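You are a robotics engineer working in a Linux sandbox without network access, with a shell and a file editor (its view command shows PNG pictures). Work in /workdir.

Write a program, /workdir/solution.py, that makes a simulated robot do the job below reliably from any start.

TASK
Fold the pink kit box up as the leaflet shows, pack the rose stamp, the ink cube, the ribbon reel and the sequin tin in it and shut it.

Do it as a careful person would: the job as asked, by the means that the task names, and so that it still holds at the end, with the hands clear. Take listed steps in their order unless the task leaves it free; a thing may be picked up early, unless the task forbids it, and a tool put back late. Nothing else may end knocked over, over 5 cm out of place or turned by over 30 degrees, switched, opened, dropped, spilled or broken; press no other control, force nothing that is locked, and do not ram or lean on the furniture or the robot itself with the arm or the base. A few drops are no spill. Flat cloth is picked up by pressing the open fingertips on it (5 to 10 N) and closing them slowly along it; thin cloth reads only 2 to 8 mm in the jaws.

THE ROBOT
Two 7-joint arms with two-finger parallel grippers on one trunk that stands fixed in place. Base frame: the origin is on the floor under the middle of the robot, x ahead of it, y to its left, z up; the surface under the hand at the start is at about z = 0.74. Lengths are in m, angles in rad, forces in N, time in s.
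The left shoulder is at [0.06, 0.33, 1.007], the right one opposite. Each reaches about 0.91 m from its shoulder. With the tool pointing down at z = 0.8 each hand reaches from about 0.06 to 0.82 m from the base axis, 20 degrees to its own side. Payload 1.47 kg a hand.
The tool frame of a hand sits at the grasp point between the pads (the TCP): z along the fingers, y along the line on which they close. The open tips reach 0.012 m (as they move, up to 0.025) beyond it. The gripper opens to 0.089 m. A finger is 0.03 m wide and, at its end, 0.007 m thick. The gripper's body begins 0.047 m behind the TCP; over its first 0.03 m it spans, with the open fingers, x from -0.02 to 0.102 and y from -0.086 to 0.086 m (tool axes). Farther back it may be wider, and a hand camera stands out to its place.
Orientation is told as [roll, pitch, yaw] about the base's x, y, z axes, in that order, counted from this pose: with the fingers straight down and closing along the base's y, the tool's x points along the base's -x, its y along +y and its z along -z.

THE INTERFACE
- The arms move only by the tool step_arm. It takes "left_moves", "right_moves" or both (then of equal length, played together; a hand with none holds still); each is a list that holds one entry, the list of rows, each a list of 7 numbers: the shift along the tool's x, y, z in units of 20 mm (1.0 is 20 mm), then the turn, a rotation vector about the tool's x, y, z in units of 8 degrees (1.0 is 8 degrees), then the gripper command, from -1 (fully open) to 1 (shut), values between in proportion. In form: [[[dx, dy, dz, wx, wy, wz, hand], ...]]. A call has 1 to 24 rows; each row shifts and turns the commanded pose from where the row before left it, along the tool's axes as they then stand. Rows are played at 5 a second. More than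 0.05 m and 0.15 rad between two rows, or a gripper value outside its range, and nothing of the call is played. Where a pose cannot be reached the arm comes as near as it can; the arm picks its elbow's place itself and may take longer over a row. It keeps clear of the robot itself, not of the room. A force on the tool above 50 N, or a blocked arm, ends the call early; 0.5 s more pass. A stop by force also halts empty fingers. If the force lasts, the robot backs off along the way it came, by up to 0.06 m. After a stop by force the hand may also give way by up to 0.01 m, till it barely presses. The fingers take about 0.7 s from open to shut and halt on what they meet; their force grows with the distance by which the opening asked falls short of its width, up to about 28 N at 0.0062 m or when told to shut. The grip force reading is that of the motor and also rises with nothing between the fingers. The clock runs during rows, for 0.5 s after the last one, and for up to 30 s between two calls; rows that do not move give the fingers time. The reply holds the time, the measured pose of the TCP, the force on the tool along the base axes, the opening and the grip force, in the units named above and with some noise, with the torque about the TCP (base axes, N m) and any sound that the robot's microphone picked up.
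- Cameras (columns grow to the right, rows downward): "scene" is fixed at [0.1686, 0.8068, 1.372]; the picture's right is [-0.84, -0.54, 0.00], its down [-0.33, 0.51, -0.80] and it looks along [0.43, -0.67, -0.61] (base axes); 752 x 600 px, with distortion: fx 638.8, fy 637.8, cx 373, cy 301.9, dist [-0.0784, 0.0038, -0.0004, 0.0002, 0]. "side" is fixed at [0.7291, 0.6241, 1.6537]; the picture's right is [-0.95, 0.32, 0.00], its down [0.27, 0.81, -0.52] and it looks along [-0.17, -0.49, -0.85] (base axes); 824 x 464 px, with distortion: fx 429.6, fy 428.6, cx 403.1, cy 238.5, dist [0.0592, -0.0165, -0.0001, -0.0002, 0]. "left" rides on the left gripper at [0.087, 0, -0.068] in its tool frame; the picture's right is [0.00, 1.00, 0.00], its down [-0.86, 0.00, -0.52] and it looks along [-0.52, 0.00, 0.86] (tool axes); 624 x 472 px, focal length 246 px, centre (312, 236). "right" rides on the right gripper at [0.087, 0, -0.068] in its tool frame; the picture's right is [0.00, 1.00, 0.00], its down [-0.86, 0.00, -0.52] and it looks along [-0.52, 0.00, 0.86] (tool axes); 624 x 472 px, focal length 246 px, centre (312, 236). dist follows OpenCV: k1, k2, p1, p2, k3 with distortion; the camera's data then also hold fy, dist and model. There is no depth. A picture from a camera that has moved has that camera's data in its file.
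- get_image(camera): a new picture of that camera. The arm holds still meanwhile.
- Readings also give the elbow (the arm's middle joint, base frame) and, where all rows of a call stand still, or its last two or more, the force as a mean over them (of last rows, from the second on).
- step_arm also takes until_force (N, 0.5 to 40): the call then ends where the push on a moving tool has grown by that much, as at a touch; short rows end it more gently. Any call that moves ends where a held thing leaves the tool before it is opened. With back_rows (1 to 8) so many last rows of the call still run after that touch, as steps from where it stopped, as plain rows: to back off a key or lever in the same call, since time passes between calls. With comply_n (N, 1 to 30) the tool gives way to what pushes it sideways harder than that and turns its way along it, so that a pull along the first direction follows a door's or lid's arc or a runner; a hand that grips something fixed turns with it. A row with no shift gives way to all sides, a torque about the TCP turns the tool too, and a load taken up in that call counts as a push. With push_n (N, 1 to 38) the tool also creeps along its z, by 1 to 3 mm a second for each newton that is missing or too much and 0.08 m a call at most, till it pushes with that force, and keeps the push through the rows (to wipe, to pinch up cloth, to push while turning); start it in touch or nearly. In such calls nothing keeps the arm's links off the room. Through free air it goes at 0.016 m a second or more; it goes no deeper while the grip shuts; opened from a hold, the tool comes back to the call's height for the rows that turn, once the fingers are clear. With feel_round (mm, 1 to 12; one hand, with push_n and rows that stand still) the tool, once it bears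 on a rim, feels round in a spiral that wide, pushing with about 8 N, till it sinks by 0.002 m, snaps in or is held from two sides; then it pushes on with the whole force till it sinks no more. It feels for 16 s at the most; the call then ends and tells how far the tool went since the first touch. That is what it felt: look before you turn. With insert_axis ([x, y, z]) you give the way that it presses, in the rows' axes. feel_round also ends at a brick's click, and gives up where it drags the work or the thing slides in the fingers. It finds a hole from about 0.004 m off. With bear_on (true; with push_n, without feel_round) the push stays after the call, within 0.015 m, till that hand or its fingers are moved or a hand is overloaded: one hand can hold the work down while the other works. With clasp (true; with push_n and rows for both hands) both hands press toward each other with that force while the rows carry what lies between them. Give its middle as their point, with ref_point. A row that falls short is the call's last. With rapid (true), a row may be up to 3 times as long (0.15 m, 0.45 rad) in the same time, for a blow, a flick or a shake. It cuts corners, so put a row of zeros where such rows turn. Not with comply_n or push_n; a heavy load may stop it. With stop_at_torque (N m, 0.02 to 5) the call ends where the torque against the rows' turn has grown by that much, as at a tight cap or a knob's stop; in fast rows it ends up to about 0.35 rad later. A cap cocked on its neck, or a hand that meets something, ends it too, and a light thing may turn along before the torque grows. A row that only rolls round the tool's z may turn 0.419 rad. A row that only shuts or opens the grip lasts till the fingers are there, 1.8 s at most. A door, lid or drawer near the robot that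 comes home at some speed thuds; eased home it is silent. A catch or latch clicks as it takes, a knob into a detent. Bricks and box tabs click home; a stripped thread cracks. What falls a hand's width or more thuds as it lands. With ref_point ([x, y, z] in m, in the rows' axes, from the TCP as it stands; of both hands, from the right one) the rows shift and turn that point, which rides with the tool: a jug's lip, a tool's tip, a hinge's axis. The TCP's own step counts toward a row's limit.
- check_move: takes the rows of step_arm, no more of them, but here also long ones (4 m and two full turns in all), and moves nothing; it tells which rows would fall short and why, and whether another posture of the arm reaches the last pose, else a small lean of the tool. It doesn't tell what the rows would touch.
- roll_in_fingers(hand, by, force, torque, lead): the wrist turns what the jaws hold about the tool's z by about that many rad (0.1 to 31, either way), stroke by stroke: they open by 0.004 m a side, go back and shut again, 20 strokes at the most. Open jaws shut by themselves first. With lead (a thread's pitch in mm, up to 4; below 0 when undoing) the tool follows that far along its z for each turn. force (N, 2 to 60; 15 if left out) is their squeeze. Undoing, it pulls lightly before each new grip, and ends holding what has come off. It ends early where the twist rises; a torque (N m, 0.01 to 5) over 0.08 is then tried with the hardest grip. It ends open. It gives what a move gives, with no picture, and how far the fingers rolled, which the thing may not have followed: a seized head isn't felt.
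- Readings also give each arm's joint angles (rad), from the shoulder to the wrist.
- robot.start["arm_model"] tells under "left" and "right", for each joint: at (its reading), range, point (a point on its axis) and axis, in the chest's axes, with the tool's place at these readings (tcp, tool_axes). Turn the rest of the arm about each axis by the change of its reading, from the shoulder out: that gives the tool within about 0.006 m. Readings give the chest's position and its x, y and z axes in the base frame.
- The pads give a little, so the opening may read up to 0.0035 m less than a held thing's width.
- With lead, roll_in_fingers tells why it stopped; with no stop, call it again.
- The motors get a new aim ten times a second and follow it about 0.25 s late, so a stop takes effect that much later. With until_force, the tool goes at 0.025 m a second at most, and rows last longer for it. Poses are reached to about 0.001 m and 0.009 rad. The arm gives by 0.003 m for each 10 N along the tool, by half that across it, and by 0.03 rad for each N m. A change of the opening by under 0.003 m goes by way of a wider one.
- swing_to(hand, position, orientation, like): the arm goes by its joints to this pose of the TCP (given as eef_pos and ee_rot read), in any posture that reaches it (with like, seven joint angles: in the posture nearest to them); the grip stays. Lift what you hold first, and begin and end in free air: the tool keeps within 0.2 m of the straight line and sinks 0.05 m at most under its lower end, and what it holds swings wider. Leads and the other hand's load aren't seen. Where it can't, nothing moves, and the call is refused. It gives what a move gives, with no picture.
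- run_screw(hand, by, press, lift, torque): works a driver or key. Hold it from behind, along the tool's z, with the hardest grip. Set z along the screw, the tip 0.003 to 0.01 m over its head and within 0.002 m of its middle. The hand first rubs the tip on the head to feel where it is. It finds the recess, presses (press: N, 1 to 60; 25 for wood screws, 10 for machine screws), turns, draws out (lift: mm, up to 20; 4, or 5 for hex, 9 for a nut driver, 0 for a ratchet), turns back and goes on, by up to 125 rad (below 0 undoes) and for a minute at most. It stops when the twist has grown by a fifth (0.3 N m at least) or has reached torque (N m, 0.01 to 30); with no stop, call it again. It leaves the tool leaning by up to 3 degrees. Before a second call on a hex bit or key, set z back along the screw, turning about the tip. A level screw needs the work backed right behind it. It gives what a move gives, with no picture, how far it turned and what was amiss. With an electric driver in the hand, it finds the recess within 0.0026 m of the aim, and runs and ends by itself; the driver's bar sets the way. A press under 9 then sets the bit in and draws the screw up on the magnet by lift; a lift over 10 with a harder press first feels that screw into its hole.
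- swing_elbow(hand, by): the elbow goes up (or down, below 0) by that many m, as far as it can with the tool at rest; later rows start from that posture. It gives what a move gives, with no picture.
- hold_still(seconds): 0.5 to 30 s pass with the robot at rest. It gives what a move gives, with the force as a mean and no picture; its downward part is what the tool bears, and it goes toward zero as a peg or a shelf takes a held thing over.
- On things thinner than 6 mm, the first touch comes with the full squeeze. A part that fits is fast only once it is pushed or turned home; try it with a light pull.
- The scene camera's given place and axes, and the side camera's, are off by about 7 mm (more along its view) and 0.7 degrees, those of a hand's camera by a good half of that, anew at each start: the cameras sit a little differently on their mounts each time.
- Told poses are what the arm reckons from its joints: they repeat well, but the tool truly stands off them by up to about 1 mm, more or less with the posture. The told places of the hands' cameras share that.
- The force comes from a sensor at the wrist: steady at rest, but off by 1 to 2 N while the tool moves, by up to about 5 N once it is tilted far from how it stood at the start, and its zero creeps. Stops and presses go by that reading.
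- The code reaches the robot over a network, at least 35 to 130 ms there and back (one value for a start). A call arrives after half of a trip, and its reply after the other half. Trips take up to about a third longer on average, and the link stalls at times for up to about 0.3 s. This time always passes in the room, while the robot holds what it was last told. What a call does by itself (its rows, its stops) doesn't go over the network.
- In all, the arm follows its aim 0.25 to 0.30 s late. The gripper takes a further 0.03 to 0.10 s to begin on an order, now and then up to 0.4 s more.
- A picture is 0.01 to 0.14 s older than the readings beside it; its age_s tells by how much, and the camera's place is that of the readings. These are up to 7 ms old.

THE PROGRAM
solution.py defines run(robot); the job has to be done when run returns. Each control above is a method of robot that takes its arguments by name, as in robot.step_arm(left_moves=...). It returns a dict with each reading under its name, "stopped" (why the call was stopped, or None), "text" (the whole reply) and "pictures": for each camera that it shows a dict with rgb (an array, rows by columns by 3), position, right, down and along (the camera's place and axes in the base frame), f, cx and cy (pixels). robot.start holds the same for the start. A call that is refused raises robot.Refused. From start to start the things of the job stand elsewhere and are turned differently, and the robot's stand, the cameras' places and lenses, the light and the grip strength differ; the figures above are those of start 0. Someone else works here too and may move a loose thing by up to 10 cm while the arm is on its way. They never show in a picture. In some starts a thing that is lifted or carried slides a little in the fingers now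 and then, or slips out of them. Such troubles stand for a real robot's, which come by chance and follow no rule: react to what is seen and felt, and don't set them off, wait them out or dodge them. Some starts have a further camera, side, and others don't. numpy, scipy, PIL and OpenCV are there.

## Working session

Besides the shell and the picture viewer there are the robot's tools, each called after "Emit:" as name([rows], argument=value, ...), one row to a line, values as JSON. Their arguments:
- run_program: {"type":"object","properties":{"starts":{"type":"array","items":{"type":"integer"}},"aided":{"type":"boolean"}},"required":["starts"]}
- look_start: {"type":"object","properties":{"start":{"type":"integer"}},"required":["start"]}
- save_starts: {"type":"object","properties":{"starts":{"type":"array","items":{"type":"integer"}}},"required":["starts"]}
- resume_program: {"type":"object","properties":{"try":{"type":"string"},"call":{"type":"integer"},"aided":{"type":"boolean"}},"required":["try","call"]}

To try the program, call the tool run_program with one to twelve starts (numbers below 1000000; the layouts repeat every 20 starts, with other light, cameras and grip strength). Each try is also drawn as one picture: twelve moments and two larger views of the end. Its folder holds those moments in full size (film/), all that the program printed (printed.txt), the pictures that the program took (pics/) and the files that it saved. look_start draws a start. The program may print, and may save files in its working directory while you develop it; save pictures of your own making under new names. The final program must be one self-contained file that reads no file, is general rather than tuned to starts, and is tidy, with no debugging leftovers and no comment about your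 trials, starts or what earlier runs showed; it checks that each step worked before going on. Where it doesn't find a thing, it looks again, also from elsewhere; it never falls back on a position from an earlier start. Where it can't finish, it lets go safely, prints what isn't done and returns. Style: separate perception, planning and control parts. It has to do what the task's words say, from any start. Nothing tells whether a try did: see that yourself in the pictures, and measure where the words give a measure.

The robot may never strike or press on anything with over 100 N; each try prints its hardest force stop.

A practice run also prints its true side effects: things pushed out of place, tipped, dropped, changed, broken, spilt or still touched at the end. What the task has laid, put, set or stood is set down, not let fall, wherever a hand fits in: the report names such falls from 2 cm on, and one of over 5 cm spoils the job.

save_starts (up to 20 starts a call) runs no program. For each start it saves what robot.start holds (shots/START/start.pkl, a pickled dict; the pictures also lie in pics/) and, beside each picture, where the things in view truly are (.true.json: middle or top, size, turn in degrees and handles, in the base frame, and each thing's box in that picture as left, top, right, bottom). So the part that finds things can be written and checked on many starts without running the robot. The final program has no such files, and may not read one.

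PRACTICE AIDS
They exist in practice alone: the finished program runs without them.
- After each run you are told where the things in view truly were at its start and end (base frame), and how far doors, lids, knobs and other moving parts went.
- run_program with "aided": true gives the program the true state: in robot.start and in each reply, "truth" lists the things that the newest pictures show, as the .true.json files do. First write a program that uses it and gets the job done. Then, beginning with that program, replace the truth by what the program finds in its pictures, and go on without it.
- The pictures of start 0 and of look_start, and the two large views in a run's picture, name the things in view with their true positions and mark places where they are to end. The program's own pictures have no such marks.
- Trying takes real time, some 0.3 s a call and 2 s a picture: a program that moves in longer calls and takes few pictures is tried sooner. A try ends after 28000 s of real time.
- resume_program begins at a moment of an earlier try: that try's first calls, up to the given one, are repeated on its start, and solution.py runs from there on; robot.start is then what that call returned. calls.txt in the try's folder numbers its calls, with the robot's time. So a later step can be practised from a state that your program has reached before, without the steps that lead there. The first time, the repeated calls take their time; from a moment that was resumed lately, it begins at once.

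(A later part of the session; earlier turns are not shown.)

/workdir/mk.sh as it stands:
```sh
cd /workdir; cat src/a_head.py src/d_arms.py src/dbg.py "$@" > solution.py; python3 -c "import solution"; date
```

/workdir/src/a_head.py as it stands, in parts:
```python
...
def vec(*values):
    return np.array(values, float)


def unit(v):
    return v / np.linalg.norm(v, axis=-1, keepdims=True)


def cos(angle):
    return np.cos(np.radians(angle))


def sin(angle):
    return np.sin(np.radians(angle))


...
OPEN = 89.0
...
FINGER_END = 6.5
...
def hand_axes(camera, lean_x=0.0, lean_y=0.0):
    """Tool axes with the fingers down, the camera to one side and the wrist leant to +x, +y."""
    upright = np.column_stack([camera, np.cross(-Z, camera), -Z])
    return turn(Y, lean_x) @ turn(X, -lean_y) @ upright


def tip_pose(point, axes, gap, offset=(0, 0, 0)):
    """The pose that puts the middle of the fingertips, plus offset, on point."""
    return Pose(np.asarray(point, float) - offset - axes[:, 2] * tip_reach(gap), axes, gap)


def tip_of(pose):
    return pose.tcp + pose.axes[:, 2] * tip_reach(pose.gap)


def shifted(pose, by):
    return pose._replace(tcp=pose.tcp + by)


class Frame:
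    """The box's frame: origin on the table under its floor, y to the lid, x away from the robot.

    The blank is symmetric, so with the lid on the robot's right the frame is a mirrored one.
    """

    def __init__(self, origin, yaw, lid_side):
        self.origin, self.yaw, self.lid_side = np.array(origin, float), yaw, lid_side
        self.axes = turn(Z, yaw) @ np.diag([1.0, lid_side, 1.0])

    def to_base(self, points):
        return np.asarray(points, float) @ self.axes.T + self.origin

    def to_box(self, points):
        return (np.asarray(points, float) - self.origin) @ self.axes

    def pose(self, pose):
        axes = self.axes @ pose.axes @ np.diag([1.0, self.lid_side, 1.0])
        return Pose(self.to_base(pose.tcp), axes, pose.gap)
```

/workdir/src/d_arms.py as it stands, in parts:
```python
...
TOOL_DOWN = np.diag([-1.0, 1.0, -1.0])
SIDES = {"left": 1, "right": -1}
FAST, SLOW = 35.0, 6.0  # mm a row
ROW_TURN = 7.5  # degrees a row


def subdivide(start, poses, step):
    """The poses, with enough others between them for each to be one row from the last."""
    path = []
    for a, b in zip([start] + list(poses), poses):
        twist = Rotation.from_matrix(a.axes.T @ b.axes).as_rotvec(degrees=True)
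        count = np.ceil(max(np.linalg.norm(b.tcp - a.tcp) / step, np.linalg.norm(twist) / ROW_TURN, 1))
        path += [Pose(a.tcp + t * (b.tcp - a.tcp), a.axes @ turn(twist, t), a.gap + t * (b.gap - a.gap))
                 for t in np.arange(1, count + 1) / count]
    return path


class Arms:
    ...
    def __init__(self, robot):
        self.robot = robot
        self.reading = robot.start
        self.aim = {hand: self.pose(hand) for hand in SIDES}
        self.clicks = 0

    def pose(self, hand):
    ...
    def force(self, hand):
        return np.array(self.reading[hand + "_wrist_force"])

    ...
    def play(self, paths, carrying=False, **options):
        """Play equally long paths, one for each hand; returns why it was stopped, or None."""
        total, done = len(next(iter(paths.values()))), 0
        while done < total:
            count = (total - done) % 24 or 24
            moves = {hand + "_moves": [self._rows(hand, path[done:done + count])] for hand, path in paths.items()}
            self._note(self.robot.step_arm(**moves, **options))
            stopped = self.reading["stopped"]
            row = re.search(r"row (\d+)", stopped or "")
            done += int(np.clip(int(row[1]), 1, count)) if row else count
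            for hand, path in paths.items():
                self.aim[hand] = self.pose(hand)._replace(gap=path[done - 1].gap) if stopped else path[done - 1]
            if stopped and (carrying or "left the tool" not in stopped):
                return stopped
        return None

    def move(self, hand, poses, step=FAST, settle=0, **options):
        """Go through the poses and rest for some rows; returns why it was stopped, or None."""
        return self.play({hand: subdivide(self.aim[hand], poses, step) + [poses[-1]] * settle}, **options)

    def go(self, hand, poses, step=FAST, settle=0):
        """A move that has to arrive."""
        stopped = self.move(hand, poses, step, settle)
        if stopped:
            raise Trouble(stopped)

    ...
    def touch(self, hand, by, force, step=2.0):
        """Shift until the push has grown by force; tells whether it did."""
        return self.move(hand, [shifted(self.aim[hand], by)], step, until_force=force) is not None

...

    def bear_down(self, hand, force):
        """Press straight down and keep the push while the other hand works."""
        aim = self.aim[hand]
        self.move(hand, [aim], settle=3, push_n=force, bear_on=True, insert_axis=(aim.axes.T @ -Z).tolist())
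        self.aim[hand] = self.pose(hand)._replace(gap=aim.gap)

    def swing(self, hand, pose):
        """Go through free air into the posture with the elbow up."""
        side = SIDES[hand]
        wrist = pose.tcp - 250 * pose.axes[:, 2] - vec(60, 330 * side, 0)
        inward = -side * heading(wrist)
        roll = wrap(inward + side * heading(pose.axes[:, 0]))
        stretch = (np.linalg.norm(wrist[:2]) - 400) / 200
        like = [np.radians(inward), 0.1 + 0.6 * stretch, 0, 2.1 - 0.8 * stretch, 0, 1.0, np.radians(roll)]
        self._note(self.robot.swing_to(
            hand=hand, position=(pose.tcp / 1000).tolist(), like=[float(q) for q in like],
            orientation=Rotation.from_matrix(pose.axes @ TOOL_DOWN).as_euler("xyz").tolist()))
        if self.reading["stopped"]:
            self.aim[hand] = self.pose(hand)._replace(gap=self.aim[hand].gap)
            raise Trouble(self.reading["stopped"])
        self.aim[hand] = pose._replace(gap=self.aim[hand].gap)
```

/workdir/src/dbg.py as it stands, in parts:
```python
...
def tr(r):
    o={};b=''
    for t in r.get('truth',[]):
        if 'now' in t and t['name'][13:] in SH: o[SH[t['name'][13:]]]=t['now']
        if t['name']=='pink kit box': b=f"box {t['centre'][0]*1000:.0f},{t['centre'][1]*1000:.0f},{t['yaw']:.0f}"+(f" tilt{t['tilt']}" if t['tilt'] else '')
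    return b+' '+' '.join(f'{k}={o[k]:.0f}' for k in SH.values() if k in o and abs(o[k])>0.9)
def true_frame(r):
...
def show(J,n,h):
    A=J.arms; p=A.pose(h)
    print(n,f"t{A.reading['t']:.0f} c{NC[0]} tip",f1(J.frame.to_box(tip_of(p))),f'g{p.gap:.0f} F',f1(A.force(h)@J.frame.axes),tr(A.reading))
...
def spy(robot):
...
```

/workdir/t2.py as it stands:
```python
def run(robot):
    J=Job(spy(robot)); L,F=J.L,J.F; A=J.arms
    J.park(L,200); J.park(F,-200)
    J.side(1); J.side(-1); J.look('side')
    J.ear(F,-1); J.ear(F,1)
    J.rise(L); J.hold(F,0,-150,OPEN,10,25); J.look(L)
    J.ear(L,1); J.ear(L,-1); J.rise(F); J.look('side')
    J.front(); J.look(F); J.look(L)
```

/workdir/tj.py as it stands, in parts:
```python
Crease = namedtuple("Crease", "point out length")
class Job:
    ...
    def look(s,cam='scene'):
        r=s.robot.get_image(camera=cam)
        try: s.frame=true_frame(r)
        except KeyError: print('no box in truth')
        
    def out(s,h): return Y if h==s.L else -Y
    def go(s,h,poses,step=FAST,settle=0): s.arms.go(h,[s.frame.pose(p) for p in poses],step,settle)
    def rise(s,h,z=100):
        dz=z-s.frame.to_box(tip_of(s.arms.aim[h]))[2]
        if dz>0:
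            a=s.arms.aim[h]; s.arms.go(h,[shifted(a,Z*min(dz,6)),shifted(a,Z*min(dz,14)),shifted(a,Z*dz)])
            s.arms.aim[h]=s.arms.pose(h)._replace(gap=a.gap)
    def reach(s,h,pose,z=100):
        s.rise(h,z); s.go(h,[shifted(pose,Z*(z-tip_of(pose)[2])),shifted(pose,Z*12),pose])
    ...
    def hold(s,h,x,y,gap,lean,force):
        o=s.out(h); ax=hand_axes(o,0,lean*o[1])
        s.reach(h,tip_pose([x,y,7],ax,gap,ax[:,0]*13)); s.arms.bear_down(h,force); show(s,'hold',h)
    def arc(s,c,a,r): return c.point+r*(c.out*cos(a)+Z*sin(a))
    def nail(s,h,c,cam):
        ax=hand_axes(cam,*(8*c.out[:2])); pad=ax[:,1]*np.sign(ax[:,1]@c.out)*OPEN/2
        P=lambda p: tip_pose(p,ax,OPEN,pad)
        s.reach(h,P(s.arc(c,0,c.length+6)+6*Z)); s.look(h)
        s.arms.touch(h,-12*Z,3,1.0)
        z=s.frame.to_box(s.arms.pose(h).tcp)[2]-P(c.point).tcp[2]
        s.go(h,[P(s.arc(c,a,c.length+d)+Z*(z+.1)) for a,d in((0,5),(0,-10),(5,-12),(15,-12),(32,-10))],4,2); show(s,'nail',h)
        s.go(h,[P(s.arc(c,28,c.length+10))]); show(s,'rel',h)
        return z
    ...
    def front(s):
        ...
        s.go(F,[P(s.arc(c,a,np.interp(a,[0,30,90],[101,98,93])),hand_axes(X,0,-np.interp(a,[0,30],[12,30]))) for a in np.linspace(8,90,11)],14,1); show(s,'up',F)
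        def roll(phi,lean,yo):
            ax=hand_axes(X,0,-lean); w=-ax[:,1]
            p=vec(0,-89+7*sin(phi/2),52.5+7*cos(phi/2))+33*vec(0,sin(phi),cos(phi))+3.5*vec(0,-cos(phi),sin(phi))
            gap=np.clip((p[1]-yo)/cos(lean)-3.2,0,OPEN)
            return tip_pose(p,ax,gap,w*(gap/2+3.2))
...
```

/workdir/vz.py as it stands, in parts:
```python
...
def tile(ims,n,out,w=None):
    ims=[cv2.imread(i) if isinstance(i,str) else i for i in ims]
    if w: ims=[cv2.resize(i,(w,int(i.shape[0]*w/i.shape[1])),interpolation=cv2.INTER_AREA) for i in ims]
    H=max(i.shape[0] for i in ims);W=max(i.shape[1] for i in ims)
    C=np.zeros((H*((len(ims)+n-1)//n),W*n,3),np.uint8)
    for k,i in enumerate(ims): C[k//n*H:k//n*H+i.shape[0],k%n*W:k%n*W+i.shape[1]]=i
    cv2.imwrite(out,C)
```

```bash
cd /workdir
python3 - <<'E'
s=open('src/d_arms.py').read()
a=s.index('    def bear_down'); b=s.index('    def swing(')
s=s[:a]+'''    def bear_down(self, hand, force, air):
        """Come down through air mm, press, and keep the push while the other hand works.

        A loaded wrist gives outward, which would drag the work: the aim draws back as it presses.
        """
        zero = self.force(hand)
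        near = shifted(self.aim[hand], -air * Z)
        outward = unit((near.tcp - shoulder(hand)) * (X + Y))
        self.go(hand, [near, shifted(near, -force * (0.4 * Z + 0.25 * outward))], 3.0)
        for _ in range(3):
            drag = (self.force(hand) - zero) * (X + Y)
            self.move(hand, [shifted(self.aim[hand], 0.8 * drag)], 2.0, 2, push_n=force, bear_on=True,
                      insert_axis=(near.axes.T @ -Z).tolist())
            if np.linalg.norm((self.force(hand) - zero)[:2]) < 2.0:
                break
        self.unloaded[hand] = near

    def lift(self, hand, height):
        """Raise the fingertips to this z at least, first easing off any push."""
        poses = [self.unloaded.pop(hand)] if hand in self.unloaded else []
        start = (poses or [self.aim[hand]])[0]
        if height > tip_of(start)[2] + 1:
            path = subdivide(self.aim[hand], poses + [shifted(start, 4 * Z)], 5.0) if poses else []
            self.go(hand, path + [shifted(start, (height - tip_of(start)[2]) * Z)], settle=1)
            self.aim[hand] = self.pose(hand)._replace(gap=start.gap)

'''+s[b:]
s=s.replace("        self.clicks = 0\n","        self.unloaded = {}\n        self.clicks = 0\n")
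s=s.replace("vec(60, 330 * side, 0)","shoulder(hand)").replace('SIDES = {"left": 1, "right": -1}\n','')
s=s.replace('''            for hand, path in paths.items():
                self.aim''','''            if "out of reach" in self.reading["text"]:
                stopped = stopped or "a pose was out of reach"
            for hand, path in paths.items():
                self.aim''')
open('src/d_arms.py','w').write(s)
s=open('src/a_head.py').read()
s=s.replace('''class Frame:''','''SIDES = {"left": 1, "right": -1}


def shoulder(hand):
    return vec(60, 330 * SIDES[hand], 1007)


def spare_reach(hand, pose):
    """How much farther from its shoulder the wrist could be (base frame)."""
    to_flange = pose.tcp - 247 * pose.axes[:, 2] - shoulder(hand)
    along = to_flange @ pose.axes[:, 2]
    return 648 - np.hypot(along, np.sqrt(to_flange @ to_flange - along ** 2) - 76)


class Frame:''')
open('src/a_head.py','w').write(s)
s=open('tj.py').read()
a=s.index('    def rise'); b=s.index('    def reach(')
s=s[:a]+"    def rise(s,h,z=100): s.arms.lift(h,s.frame.origin[2]+z)\n"+s[b:]
s=s.replace("bear_down(h,force)","bear_down(h,force,4)")
a=s.index('    def nail'); b=s.index('        def roll(')
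s=s[:a]+'''    def pad(s,c,cam,gap=OPEN,lean=8):
        ax=hand_axes(cam,*(lean*c.out[:2])); pad=ax[:,1]*np.sign(ax[:,1]@c.out)*gap/2
        return lambda p: tip_pose(p,ax,gap,pad)
    def nail(s,h,c,P,arc=((0,-10),(5,-12),(15,-12),(32,-10))):
        s.reach(h,P(s.arc(c,0,c.length+8)+6*Z),80); s.look(h)
        s.arms.touch(h,-12*Z,3,1.0)
        z=s.frame.to_box(s.arms.pose(h).tcp)[2]-P(c.point).tcp[2]
        s.go(h,[P(s.arc(c,a,c.length+d)+Z*(z+.1)) for a,d in((0,5),)+arc],4,2); show(s,'nail',h)
        s.go(h,[P(s.arc(c,a,c.length+10)) for a in np.linspace(arc[-1][0]-5,4,4)],15); show(s,'rel',h)
        return z
    def fold(s,h,c,P,to,z0,r1):
        L=c.length
        s.go(h,[P(s.arc(c,0,L+10)+Z*4),P(s.arc(c,0,L+6)+Z*z0)],15)
        s.go(h,[P(s.arc(c,0,L-4)+Z*z0)]+[P(s.arc(c,a,L-7)+Z*min(z0,0)*(1-a/45)) for a in(10,20,30)],5,2); show(s,'30',h)
        s.go(h,[P(s.arc(c,a,np.interp(a,[40,90],[L-7,r1]))) for a in np.linspace(40,to,10)],7,2); show(s,'to',h)
        s.go(h,[P(s.arc(c,a,r)) for a,r in((to-20,r1),(100,r1+5),(60,c.length+10))],12); show(s,'rel',h)
        s.rise(h,80)
    def side(s,sx):
        s.hold(s.L,-22*sx,65,OPEN,18,26)
        c=Crease(vec(84*sx,-62,0),X*sx,52); P=s.pad(c,-Y)
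        if sx>0: z=s.nail(s.F,c._replace(point=vec(84,-10,0)),P)+.5
        else: z=-6; s.reach(s.F,P(s.arc(c,0,62)+6*Z),80); s.look(s.F)
        s.fold(s.F,c,P,150,z,42)
    def ear(s,h,sx):
        o=s.out(h); ax=hand_axes(o); up=vec(sx*cos(72),0,sin(72)); n=np.cross(up,Y)*sx
        hinge=vec(84*sx,0,1.5)+86*o+22*up
        P=lambda a,r=40: tip_pose(hinge+r*(o*cos(a)+n*sin(a)),ax,0)
        s.reach(h,tip_pose(hinge+38*o+32*sx*X,ax,0),90)
        s.go(h,[P(a) for a in np.linspace(0,152,11)],12,1); show(s,'ear',h)
        s.go(h,[P(140,50),P(120,55)],12); s.rise(h,90); show(s,'rel',h)
    def shove(s,goal):
        f=s.frame; dyaw=goal.yaw-f.yaw
        mid=vec(0,80,0)
        def at(t):
            g=Frame([0,0,0],f.yaw+t*dyaw,f.lid_side); g.origin=(1-t)*f.to_base(mid)+t*goal.to_base(mid)-g.to_base(mid); return g
        pts=np.array([[x,y,0] for x in np.linspace(-110,110,6) for y in np.linspace(-160,320,12)])
        v=unit((at(.55).to_base(pts)-at(.45).to_base(pts))@at(.5).axes); Fx,Fy,_=v.mean(0); M=np.cross(pts,v).mean(0)[2]
        def score(k):
            m=M-Fy*85*(k[0] if Fy>0 else k[1])
            fx=np.linalg.solve([[1,1],[155,-300]],[Fx,m]); return min(-fx*k)
        k=max([np.array([a,b]) for a in(1,-1) for b in(1,-1)],key=score); print('corners',k,score(k))
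        paths={}
        for h,sx,y in((s.F,k[0],-160),(s.L,k[1],313)):
            o=s.out(h)
            for lean in range(0,41,4):
                ax=hand_axes(o,-lean); off=ax[:,1]*np.sign(ax[0,1])*FINGER_END*-sx; off[2]=-abs(off[2])
                p=tip_pose([80.5*sx,y,0.6],ax,0,off); p0=shifted(p,7*(sx*X+o))
                if spare_reach(h,f.pose(shifted(p0,50*Z)))>12: break
            s.reach(h,p0,50); show(s,f'corner {lean}',h)
            paths[h]=[f.pose(shifted(p,3*(sx*X+o)))]+[at(t).pose(p) for t in np.linspace(0,1,20)]+[goal.pose(p)]*2+[goal.pose(p0)]
        print(s.arms.play(paths))
        for h in paths: s.rise(h)
        s.look(); print('goal',goal.origin,goal.yaw,'now',s.frame.origin,s.frame.yaw)
    def front(s):
        F=s.F
        s.hold(s.L,0,38,60,22,22)
        c=Crease(vec(0,-89,0),-Y,107)
        z=s.nail(F,c,s.pad(c,X),((0,-7),(5,-8),(15,-9),(30,-10),(48,-13)))
        ax=hand_axes(X,0,-15); P=lambda p,ax: tip_pose(p,ax,0,-ax[:,1]*FINGER_END)
        s.rise(F,50); s.go(F,[P(s.arc(c,0,125)+Z*50,ax)],settle=3)
        s.go(F,[P(s.arc(c,0,120)+Z*(z+5),ax),P(s.arc(c,0,104)+Z*(z+5),ax)],12); show(s,'in',F)
        s.go(F,[P(s.arc(c,a,np.interp(a,[0,30,90],[101,98,93])),hand_axes(X,0,-np.interp(a,[0,20],[15,30]))) for a in np.linspace(8,90,11)],14,1); show(s,'up',F)
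'''+s[b:]
open('tj.py','w').write(s)
E
sed -i 's/    J.side(1); J.side(-1)/    J.shove(Frame([447+95,-80,740.3],0,1)); J.side(1); J.side(-1)/' t2.py
sh mk.sh tj.py t2.py
```

```text
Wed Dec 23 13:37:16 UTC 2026
```

Emit:
run_program(starts=[7], aided=true)

```text
start 7: the program ran to its end; ended at 174 s after 92 calls; force stops 0; side effects: kit box is still touched; picture: runs/012_start7/film.png
truly, at the start (base frame, m): pink kit box middle [0.613, -0.076, 0.741], turned -2.0 degrees; rose stamp middle [0.725, -0.317, 0.751], turned -8.0 degrees; pink kit box inside top [0.613, -0.074, 0.743], turned -2.0 degrees; ink cube middle [0.508, 0.27, 0.75], turned -64.0 degrees; ribbon reel middle [0.803, -0.329, 0.75], turned -83.0 degrees; sequin tin middle [0.756, 0.303, 0.751], turned 128.0 degrees; pink kit box left front ear middle [0.499, -0.186, 0.741], turned to -0.0 degrees (shut 90.0, open 0.0); pink kit box left side middle [0.503, -0.071, 0.741], turned to 0.0 degrees (shut 90.0, open 0.0); pink kit box left lid wing middle [0.523, 0.156, 0.741], turned to 0.0 degrees (shut 90.0, open 0.0); pink kit box left back ear middle [0.508, 0.043, 0.741], turned to 0.0 degrees (shut 90.0, open 0.0); pink kit box front wall middle [0.608, -0.191, 0.741], turned to -0.0 degrees (shut 90.0, open 0.0); pink kit box wall top middle [0.607, -0.22, 0.741], turned to -0.0 degrees (shut 90.0, open 0.0); pink kit box inner wall middle [0.606, -0.248, 0.741], turned to -0.0 degrees (shut 90.0, open 0.0); pink kit box lid middle [0.622, 0.148, 0.741], turned to 0.0 degrees (shut 90.0, open 0.0); pink kit box back wall middle [0.618, 0.039, 0.741], turned to -0.0 degrees (shut 90.0, open 0.0); pink kit box lid flap middle [0.627, 0.253, 0.741], turned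 to 0.0 degrees (shut 90.0, open 0.0)
truly, at the end (base frame, m): pink kit box middle [0.542, -0.083, 0.741], turned 0.0 degrees; rose stamp middle [0.725, -0.317, 0.751], turned -8.0 degrees; pink kit box inside top [0.542, -0.081, 0.743], turned 0.0 degrees; ink cube middle [0.463, 0.282, 0.75], turned -105.0 degrees; ribbon reel middle [0.803, -0.329, 0.75], turned -83.0 degrees; sequin tin middle [0.756, 0.303, 0.751], turned 128.0 degrees; pink kit box back wall middle [0.543, 0.032, 0.741], turned to 0.1 degrees (shut 90.0, open 0.0); pink kit box left back ear middle [0.472, 0.006, 0.777], turned to 85.2 degrees (shut 90.0, open 0.0); pink kit box right back ear middle [0.613, 0.004, 0.777], turned to 86.7 degrees (shut 90.0, open 0.0); pink kit box left side middle [0.446, -0.082, 0.764], turned to 61.6 degrees (shut 90.0, open 0.0); pink kit box right side middle [0.638, -0.083, 0.764], turned to 62.6 degrees (shut 90.0, open 0.0); pink kit box right front ear middle [0.611, -0.172, 0.778], turned to 84.6 degrees (shut 90.0, open 0.0); pink kit box left front ear middle [0.471, -0.171, 0.778], turned to 84.0 degrees (shut 90.0, open 0.0); pink kit box front wall middle [0.541, -0.197, 0.741], turned to -0.0 degrees (shut 90.0, open 0.0); pink kit box wall top middle [0.541, -0.226, 0.742], turned to 7.6 degrees (shut 90.0, open 0.0); pink kit box inner wall middle [0.541, -0.254, 0.745], turned to -0.8 degrees (shut 90.0, open 0.0)
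truly, parts that move: pink kit box left front ear turns from 90 (shut) to 0 (open) degrees: -0 at the start, -14.9 to 162.3 on the way, 84 at the end; pink kit box left side turns from 90 (shut) to 0 (open) degrees: 0 at the start, 0 to 142.1 on the way, 61.6 at the end; pink kit box left lid wing turns from 90 (shut) to 0 (open) degrees: 0 at the start, 0 to 0 on the way, 0 at the end; pink kit box left back ear turns from 90 (shut) to 0 (open) degrees: 0 at the start, -14.9 to 164.1 on the way, 85.2 at the end; pink kit box front wall turns from 90 (shut) to 0 (open) degrees: -0 at the start, -0.1 to 0.4 on the way, -0 at the end; pink kit box wall top turns from 90 (shut) to 0 (open) degrees: -0 at the start, -0.9 to 7.6 on the way, 7.6 at the end; pink kit box inner wall turns from 90 (shut) to 0 (open) degrees: -0 at the start, -1.6 to 1 on the way, -0.8 at the end; pink kit box lid turns from 90 (shut) to 0 (open) degrees: 0 at the start, -0.3 to 0.1 on the way, 0.1 at the end
 LFE=84 RFE=85 LBE=-2 RBE=-1
hold t106 c51 tip -1.2,-137.1,4.4 g89 F -1.4,0.2,24.5 box 542,-83,0 LS=63 RS=63 LFE=84 RFE=85 LBE=-2 RBE=-1
ear t112 c54 tip 73.4,51.3,28.5 g0 F -0.8,0.4,-0.1 box 542,-83,0 IW=1 LS=63 RS=63 LFE=84 RFE=85 LBE=-2 RBE=162
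rel t114 c56 tip 46.1,58.6,90.2 g0 F -0.2,-0.5,-0.2 box 542,-83,0 IW=1 LS=63 RS=63 LFE=84 RFE=85 LBE=-2 RBE=87
ear t120 c58 tip -73.4,51.3,28.2 g0 F 0.3,0.7,-0.4 box 542,-83,0 IW=1 LS=63 RS=63 LFE=84 RFE=85 LBE=164 RBE=87
rel t123 c60 tip -46.0,59.0,89.2 g0 F 0.1,0.1,-0.5 box 542,-83,0 IW=1 LS=62 RS=63 LFE=84 RFE=85 LBE=85 RBE=87
hold t134 c67 tip -2.2,25.5,7.7 g63 F -1.3,0.1,22.1 box 542,-83,0 LS=62 RS=63 LFE=84 RFE=85 LBE=85 RBE=87
nail t146 c72 tip 1.1,-106.9,77.2 g89 F 0.1,0.2,0.0 box 542,-83,0 IW=-2 WT=7 LS=62 RS=63 LFE=84 RFE=85 LBE=85 RBE=87
rel t148 c73 tip 0.8,-160.7,13.8 g89 F -0.1,0.2,0.0 box 542,-83,0 IW=-2 WT=7 LS=62 RS=63 LFE=84 RFE=85 LBE=85 RBE=87
in t153 c76 tip -0.0,-200.2,4.6 g0 F -0.5,-2.2,0.0 box 542,-83,0 IW=-1 WT=7 LS=62 RS=63 LFE=84 RFE=85 LBE=85 RBE=87
up t156 c77 tip 0.1,-94.3,89.5 g0 F 0.3,0.1,0.0 box 542,-82,0 WT=8 LS=62 RS=63 LFE=84 RFE=85 LBE=85 RBE=87
roll20 t157 c78 tip -0.1,-91.3,84.6 g20 F 0.2,0.2,0.2 box 542,-82,0 WT=8 LS=62 RS=63 LFE=84 RFE=85 LBE=85 RBE=87
roll45 t159 c79 tip 0.1,-84.0,73.7 g37 F -0.2,0.3,0.1 box 542,-82,0 WT=8 LS=62 RS=63 LFE=84 RFE=85 LBE=85 RBE=87
roll70 t161 c80 tip 0.4,-77.7,60.1 g45 F -0.2,0.2,0.0 box 542,-82,0 WT=8 LS=62 RS=63 LFE=84 RFE=85 LBE=85 RBE=87
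roll90 t162 c81 tip 0.7,-73.3,47.4 g46 F -0.1,0.2,0.0 box 542,-82,0 WT=8 LS=62 RS=63 LFE=84 RFE=85 LBE=85 RBE=87
roll105 t164 c82 tip 1.1,-71.8,41.7 g41 F -0.2,0.0,0.1 box 542,-82,0 WT=8 LS=62 RS=63 LFE=84 RFE=85 LBE=85 RBE=87
roll120 t165 c83 tip -0.1,-72.5,34.4 g37 F -0.1,0.2,0.2 box 542,-82,0 WT=8 LS=62 RS=63 LFE=84 RFE=85 LBE=85 RBE=87
roll135 t166 c84 tip 1.1,-74.2,29.2 g31 F 0.0,0.1,-0.2 box 542,-82,0 WT=8 LS=62 RS=63 LFE=84 RFE=85 LBE=85 RBE=87
roll150 t167 c85 tip 0.5,-77.4,24.5 g24 F -0.1,0.2,0.1 box 542,-82,0 WT=8 LS=62 RS=63 LFE=84 RFE=85 LBE=85 RBE=87
roll165 t168 c86 tip 1.0,-81.8,22.3 g17 F -0.3,0.2,-0.2 box 542,-83,0 WT=8 LS=62 RS=63 LFE=84 RFE=85 LBE=85 RBE=87
roll180 t170 c87 tip 0.9,-85.6,19.4 g8 F -0.1,0.0,0.0 box 542,-83,0 WT=8 LS=62 RS=63 LFE=84 RFE=85 LBE=85 RBE=87
shut t171 c88 tip 0.7,-85.6,20.1 g0 F 0.0,0.1,-0.1 box 542,-83,0 WT=8 LS=62 RS=63 LFE=84 RFE=85 LBE=85 RBE=87
open t172 c89 tip 0.2,-85.4,20.1 g30 F 0.0,0.0,0.1 box 542,-83,0 WT=8 LS=62 RS=63 LFE=84 RFE=85 LBE=85 RBE=87
```

```bash
cd /workdir; head -20 runs/012_start7/printed.txt; python3 -c "
from vz import *
import glob
fs=sorted(glob.glob('runs/012_start7/pics/*.png'))
tile(fs[-2:]+[fs[-3]],3,'v/a.png')"
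```

```text
corners [1 1] 0.46268911018105197
corner 0 t13 c4 tip 93.6,-166.9,0.2 g0 F 0.1,0.2,0.1 box 613,-76,-2 
corner 0 t16 c5 tip 94.4,320.2,0.0 g0 F 0.3,0.0,-0.3 box 613,-76,-2 
None
goal [542.  -80.  740.3] 0 now [542.  -82.  740.3] 0.0
hold t32 c13 tip -23.9,52.0,6.4 g89 F -0.4,-0.4,24.2 box 542,-82,0 
nail t40 c17 tip 80.4,-13.3,30.8 g89 F 8.3,-1.9,-0.4 box 540,-83,-1 RS=29
rel t42 c18 tip 101.7,-10.2,10.2 g89 F 0.1,0.2,-0.2 box 540,-83,-1 RS=9
30 t46 c20 tip 79.4,-62.1,27.4 g89 F 3.9,-0.1,-3.2 box 540,-83,-1 RS=32
to t51 c21 tip 7.6,-61.6,34.0 g89 F 3.1,-0.2,6.6 box 540,-83,-1 RS=137 RFE=-5 RBE=-5
rel t53 c22 tip 70.5,-62.3,60.1 g89 F -0.3,-0.1,-0.2 box 540,-83,-1 RS=71 RFE=-1 RBE=-1
hold t63 c28 tip 19.6,52.6,6.2 g89 F -1.9,-0.7,25.7 box 540,-83,-1 RS=71 RFE=-1 RBE=-1
30 t69 c32 tip -82.8,-62.7,23.2 g89 F -5.2,-0.1,-3.1 box 541,-83,0 LS=27 RS=71 RBE=-1
to t74 c33 tip -4.7,-60.9,32.6 g89 F -5.0,-0.7,8.5 box 542,-83,0 LS=142 RS=71 LFE=-15 RFE=-1 LBE=-15 RBE=-1
rel t76 c34 tip -71.0,-62.1,60.7 g89 F -0.1,0.1,-0.4 box 542,-83,0 LS=73 RS=71 LFE=-2 LBE=-2 RBE=-1
ear t84 c39 tip -72.9,-50.2,28.6 g0 F 0.4,-0.6,0.0 box 542,-83,0 LS=65 RS=71 LFE=162 LBE=-2 RBE=-1
rel t88 c41 tip -44.8,-58.9,90.2 g0 F -0.1,-0.1,-0.4 box 542,-83,0 LS=63 RS=71 LFE=84 LBE=-2 RBE=-1
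ear t94 c43 tip 72.7,-49.5,27.8 g0 F -0.3,-0.5,-0.1 box 542,-83,0 LS=63 RS=63 LFE=84 RFE=164 LBE=-2 RBE=-1
rel t96 c45 tip 45.2,-57.9,89.6 g0 F -0.1,-0.3,-0.3 box 542,-83,0 LS=63 RS=63 LFE=84 RFE=85 LBE=-2 RBE=-1
hold t106 c51 tip -1.2,-137.1,4.4 g89 F -1.4,0.2,24.5 box 542,-83,0 LS=63 RS=63 LFE=84 RFE=85 LBE=-2 RBE=-1
```

View /workdir/v/a.png

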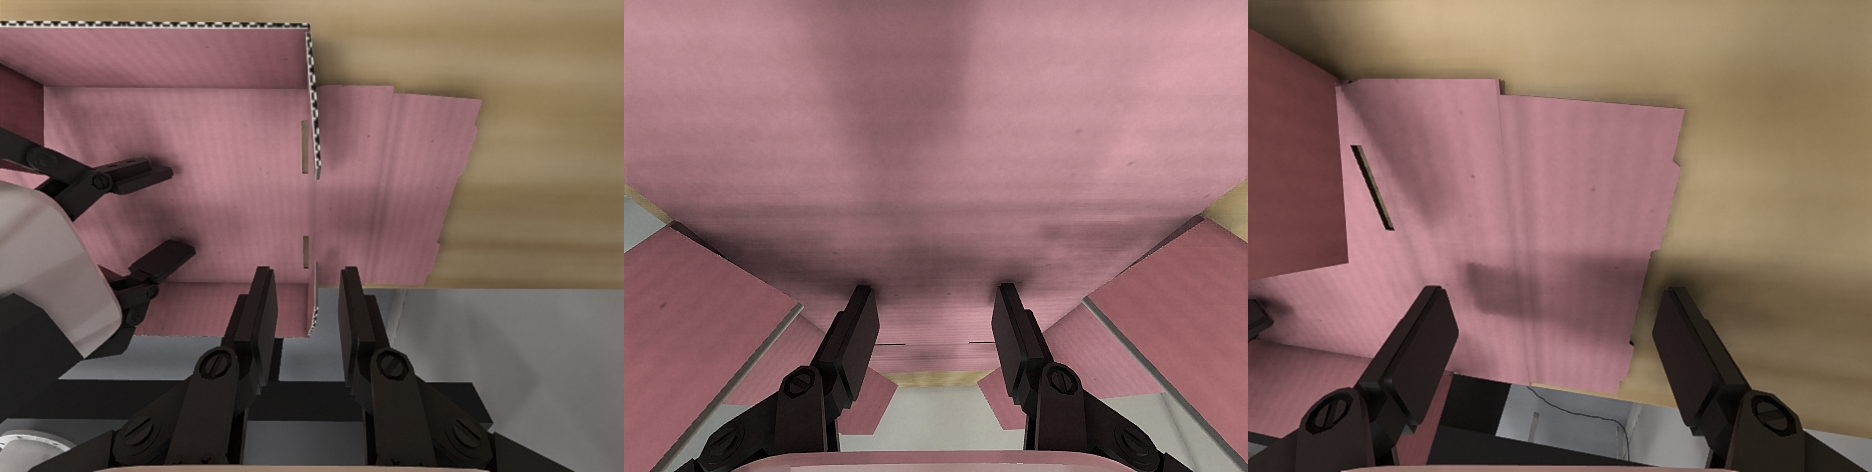

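```bash
cd /workdir; python3 - <<'E'
s=open('tj.py').read()
a=s.index("        z=s.nail(F,c,s.pad(c,X)"); b=s.index('        def roll(')
s=s[:a]+'''        P=s.pad(c,X)
        z=s.nail(F,c,P,((0,-9),(5,-10),(15,-10),(30,-10),(40,-11)))
        s.go(F,[P(s.arc(c,0,113)+Z*(z+.5))],15)
        s.go(F,[P(s.arc(c,0,101)+Z*(z+.5))],5); show(s,'in',F)
        for a in(15,30,45,58):
            s.go(F,[P(s.arc(c,a-7,100)),P(s.arc(c,a,100))],8); show(s,f'a{a}',F)
        s.go(F,[P(s.arc(c,a,r)) for a,r in((45,102),(30,120))],15); show(s,'rel',F)
        ax=hand_axes(X,0,-30); P=lambda p: tip_pose(p,ax,0,-ax[:,1]*FINGER_END)
        s.rise(F,85); s.go(F,[P(s.arc(c,0,130)+Z*85)],settle=3)
        s.go(F,[P(s.arc(c,7,125)),P(s.arc(c,9,98))],15); show(s,'in',F)
        s.go(F,[P(s.arc(c,a,np.interp(a,[0,30,90],[98,96,93]))) for a in np.linspace(15,90,10)],14,1); show(s,'up',F)
'''+s[b:]
s=s.replace("s.reach(h,P(s.arc(c,0,c.length+8)+6*Z),80); s.look(h)","s.reach(h,P(s.arc(c,0,c.length+8)+6*Z),80); s.look(h)")
open('tj.py','w').write(s)
s=open('src/dbg.py').read().replace("abs(o[k])>0.9)","abs(o[k]-PREV.get(k,0))>1.4 and not PREV.update({k:o[k]}))").replace("def tr(","PREV={}\ndef tr(");open('src/dbg.py','w').write(s)
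E
cat > t3.py <<'E'
def run(robot):
    J=Job(spy(robot)); L,F=J.L,J.F; A=J.arms
    J.front(); J.look(F); J.look(L)
E
sed -n 58,66p runs/012_start7/calls.txt; sh mk.sh tj.py t3.py
```

```text
58 120.3 s step_arm
59 121.7 s step_arm
60 122.8 s step_arm
61 125.0 s step_arm
62 125.1 s get_image
63 126.1 s step_arm
64 128.8 s step_arm
65 130.6 s step_arm
66 132.0 s step_arm
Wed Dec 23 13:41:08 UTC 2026
```

Emit:
resume_program(try="012_start7", call=62, aided=true)

```text
start 7: the program ran to its end; ended at 184 s after 38 calls; force stops 0; side effects: kit box is still touched; picture: runs/013_start7/film.png
truly, at the start (base frame, m): pink kit box middle [0.613, -0.076, 0.741], turned -2.0 degrees; rose stamp middle [0.725, -0.317, 0.751], turned -8.0 degrees; pink kit box inside top [0.613, -0.074, 0.743], turned -2.0 degrees; ink cube middle [0.508, 0.27, 0.75], turned -64.0 degrees; ribbon reel middle [0.803, -0.329, 0.75], turned -83.0 degrees; sequin tin middle [0.756, 0.303, 0.751], turned 128.0 degrees; pink kit box left front ear middle [0.499, -0.186, 0.741], turned to -0.0 degrees (shut 90.0, open 0.0); pink kit box left side middle [0.503, -0.071, 0.741], turned to 0.0 degrees (shut 90.0, open 0.0); pink kit box left lid wing middle [0.523, 0.156, 0.741], turned to 0.0 degrees (shut 90.0, open 0.0); pink kit box left back ear middle [0.508, 0.043, 0.741], turned to 0.0 degrees (shut 90.0, open 0.0); pink kit box front wall middle [0.608, -0.191, 0.741], turned to -0.0 degrees (shut 90.0, open 0.0); pink kit box wall top middle [0.607, -0.22, 0.741], turned to -0.0 degrees (shut 90.0, open 0.0); pink kit box inner wall middle [0.606, -0.248, 0.741], turned to -0.0 degrees (shut 90.0, open 0.0); pink kit box lid middle [0.622, 0.148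, 0.741], turned to 0.0 degrees (shut 90.0, open 0.0); pink kit box back wall middle [0.618, 0.039, 0.741], turned to -0.0 degrees (shut 90.0, open 0.0); pink kit box lid flap middle [0.627, 0.253, 0.741], turned to 0.0 degrees (shut 90.0, open 0.0)
truly, at the end (base frame, m): pink kit box middle [0.542, -0.083, 0.741], turned 0.0 degrees; rose stamp middle [0.725, -0.317, 0.751], turned -8.0 degrees; pink kit box inside top [0.542, -0.081, 0.743], turned 0.0 degrees; ink cube middle [0.463, 0.282, 0.75], turned -105.0 degrees; ribbon reel middle [0.803, -0.329, 0.75], turned -83.0 degrees; sequin tin middle [0.756, 0.303, 0.751], turned 128.0 degrees; pink kit box wall top middle [0.542, -0.172, 0.79], turned to 143.5 degrees (shut 90.0, open 0.0); pink kit box back wall middle [0.543, 0.032, 0.741], turned to 0.2 degrees (shut 90.0, open 0.0); pink kit box left back ear middle [0.47, 0.006, 0.778], turned to 85.2 degrees (shut 90.0, open 0.0); pink kit box right back ear middle [0.616, 0.004, 0.778], turned to 86.7 degrees (shut 90.0, open 0.0); pink kit box front wall middle [0.542, -0.173, 0.767], turned to 86.7 degrees (shut 90.0, open 0.0); pink kit box inner wall middle [0.542, -0.156, 0.767], turned to 4.9 degrees (shut 90.0, open 0.0); pink kit box left side middle [0.445, -0.082, 0.763], turned to 58.6 degrees (shut 90.0, open 0.0); pink kit box right side middle [0.64, -0.083, 0.763], turned to 58.4 degrees (shut 90.0, open 0.0); pink kit box left front ear middle [0.451, -0.14, 0.767], turned to 164.4 degrees (shut 90.0, open 0.0); pink kit box right front ear middle [0.632, -0.141, 0.767], turned to 164.4 degrees (shut 90.0, open 0.0)
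truly, parts that move: pink kit box left front ear turns from 90 (shut) to 0 (open) degrees: -0 at the start, -14.9 to 170.3 on the way, 164.4 at the end; pink kit box left side turns from 90 (shut) to 0 (open) degrees: 0 at the start, 0 to 142.1 on the way, 58.6 at the end; pink kit box left lid wing turns from 90 (shut) to 0 (open) degrees: 0 at the start, 0 to 0 on the way, 0 at the end; pink kit box left back ear turns from 90 (shut) to 0 (open) degrees: 0 at the start, -14.9 to 164.1 on the way, 85.2 at the end; pink kit box front wall turns from 90 (shut) to 0 (open) degrees: -0 at the start, -0.1 to 110.1 on the way, 86.7 at the end; pink kit box wall top turns from 90 (shut) to 0 (open) degrees: -0 at the start, -0.9 to 146.1 on the way, 143.5 at the end; pink kit box inner wall turns from 90 (shut) to 0 (open) degrees: -0 at the start, -4.7 to 13.2 on the way, 4.9 at the end; pink kit box lid turns from 90 (shut) to 0 (open) degrees: 0 at the start, -0.3 to 0.1 on the way, 0.1 at the end
hold t134 c6 tip -2.2,25.9,7.7 g62 F -1.0,-0.1,21.3 box 542,-83,0 LS=62 RS=63 LFE=84 RFE=85 LBE=85 RBE=87
nail t146 c11 tip 0.6,-119.6,68.4 g89 F 0.1,0.1,0.0 box 542,-83,0 
rel t148 c12 tip 0.1,-162.6,13.7 g89 F -0.1,0.2,0.3 box 542,-83,0 
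in t150 c14 tip 0.3,-150.9,6.7 g89 F -0.4,-5.4,0.0 box 542,-83,0 
a15 t152 c15 tip 0.3,-146.6,31.2 g89 F -0.4,-5.4,0.1 box 542,-83,0 IW=7 WT=7 FW=7
a30 t153 c16 tip 0.2,-135.9,55.5 g89 F -0.3,-4.6,0.7 box 542,-83,0 IW=11 WT=13 FW=16
a45 t154 c17 tip 1.0,-119.5,77.1 g89 F -1.2,-4.6,1.9 box 542,-83,0 IW=13 WT=14 FW=29
a58 t156 c18 tip 1.0,-101.7,92.2 g89 F -1.2,-4.0,3.4 box 542,-83,0 FW=41
rel t157 c19 tip 0.0,-150.3,65.5 g89 F 0.3,0.4,0.2 box 542,-83,0 IW=0 WT=0 FW=15
in t162 c22 tip -0.0,-191.5,11.5 g0 F -0.1,-0.8,-0.1 box 542,-83,0 FW=18
up t165 c23 tip -0.1,-94.2,89.8 g0 F -0.2,-0.8,-0.4 box 542,-83,0 IW=6 WT=7 FW=86 LFE=87 RFE=87
roll20 t166 c24 tip 0.2,-91.2,85.1 g20 F 0.3,-0.9,0.8 box 542,-83,0 FW=93 LFE=97 RFE=97
roll45 t168 c25 tip 0.4,-84.0,75.0 g37 F -0.3,-1.6,2.6 box 542,-83,0 IW=9 WT=10 FW=99 LFE=111 RFE=112
roll70 t169 c26 tip 0.6,-75.8,62.0 g46 F 0.4,-0.7,4.4 box 542,-83,0 IW=12 WT=20 FW=105 RS=61 LFE=128 RFE=129
roll90 t171 c27 tip 1.1,-71.7,51.3 g48 F 0.0,0.8,6.7 box 542,-83,0 WT=29 FW=110 LS=60 LFE=146 RFE=146
roll105 t172 c28 tip 1.2,-68.7,45.1 g43 F 0.2,1.9,7.0 box 542,-83,0 WT=49 RS=59
roll120 t174 c29 tip 1.5,-67.9,38.7 g38 F 0.7,3.8,6.6 box 542,-83,0 IW=10 WT=74 LFE=158 RFE=158
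roll135 t175 c30 tip 1.1,-70.9,32.4 g33 F -0.1,2.0,6.3 box 542,-83,0 IW=8 WT=104 FW=106 LFE=169 RFE=169
roll150 t176 c31 tip 0.9,-72.7,28.9 g26 F -0.8,2.8,7.8 box 542,-83,0 WT=123 FW=104 LFE=170
roll165 t177 c32 tip 0.9,-75.6,30.8 g20 F -4.4,3.1,15.7 box 542,-83,0 IW=3 WT=134 FW=98 LFE=169
roll180 t178 c33 tip 0.9,-79.2,31.7 g17 F -7.8,1.6,24.1 box 542,-83,0 IW=-5 WT=146 FW=94 LFE=167 RFE=167
shut t179 c34 tip 1.0,-79.4,31.7 g17 F -7.0,1.7,23.0 box 542,-83,0 
open t182 c35 tip 0.8,-82.4,32.4 g30 F -0.2,0.0,0.0 box 542,-83,0 IW=5 WT=144 FW=87 LFE=164 RFE=164
```

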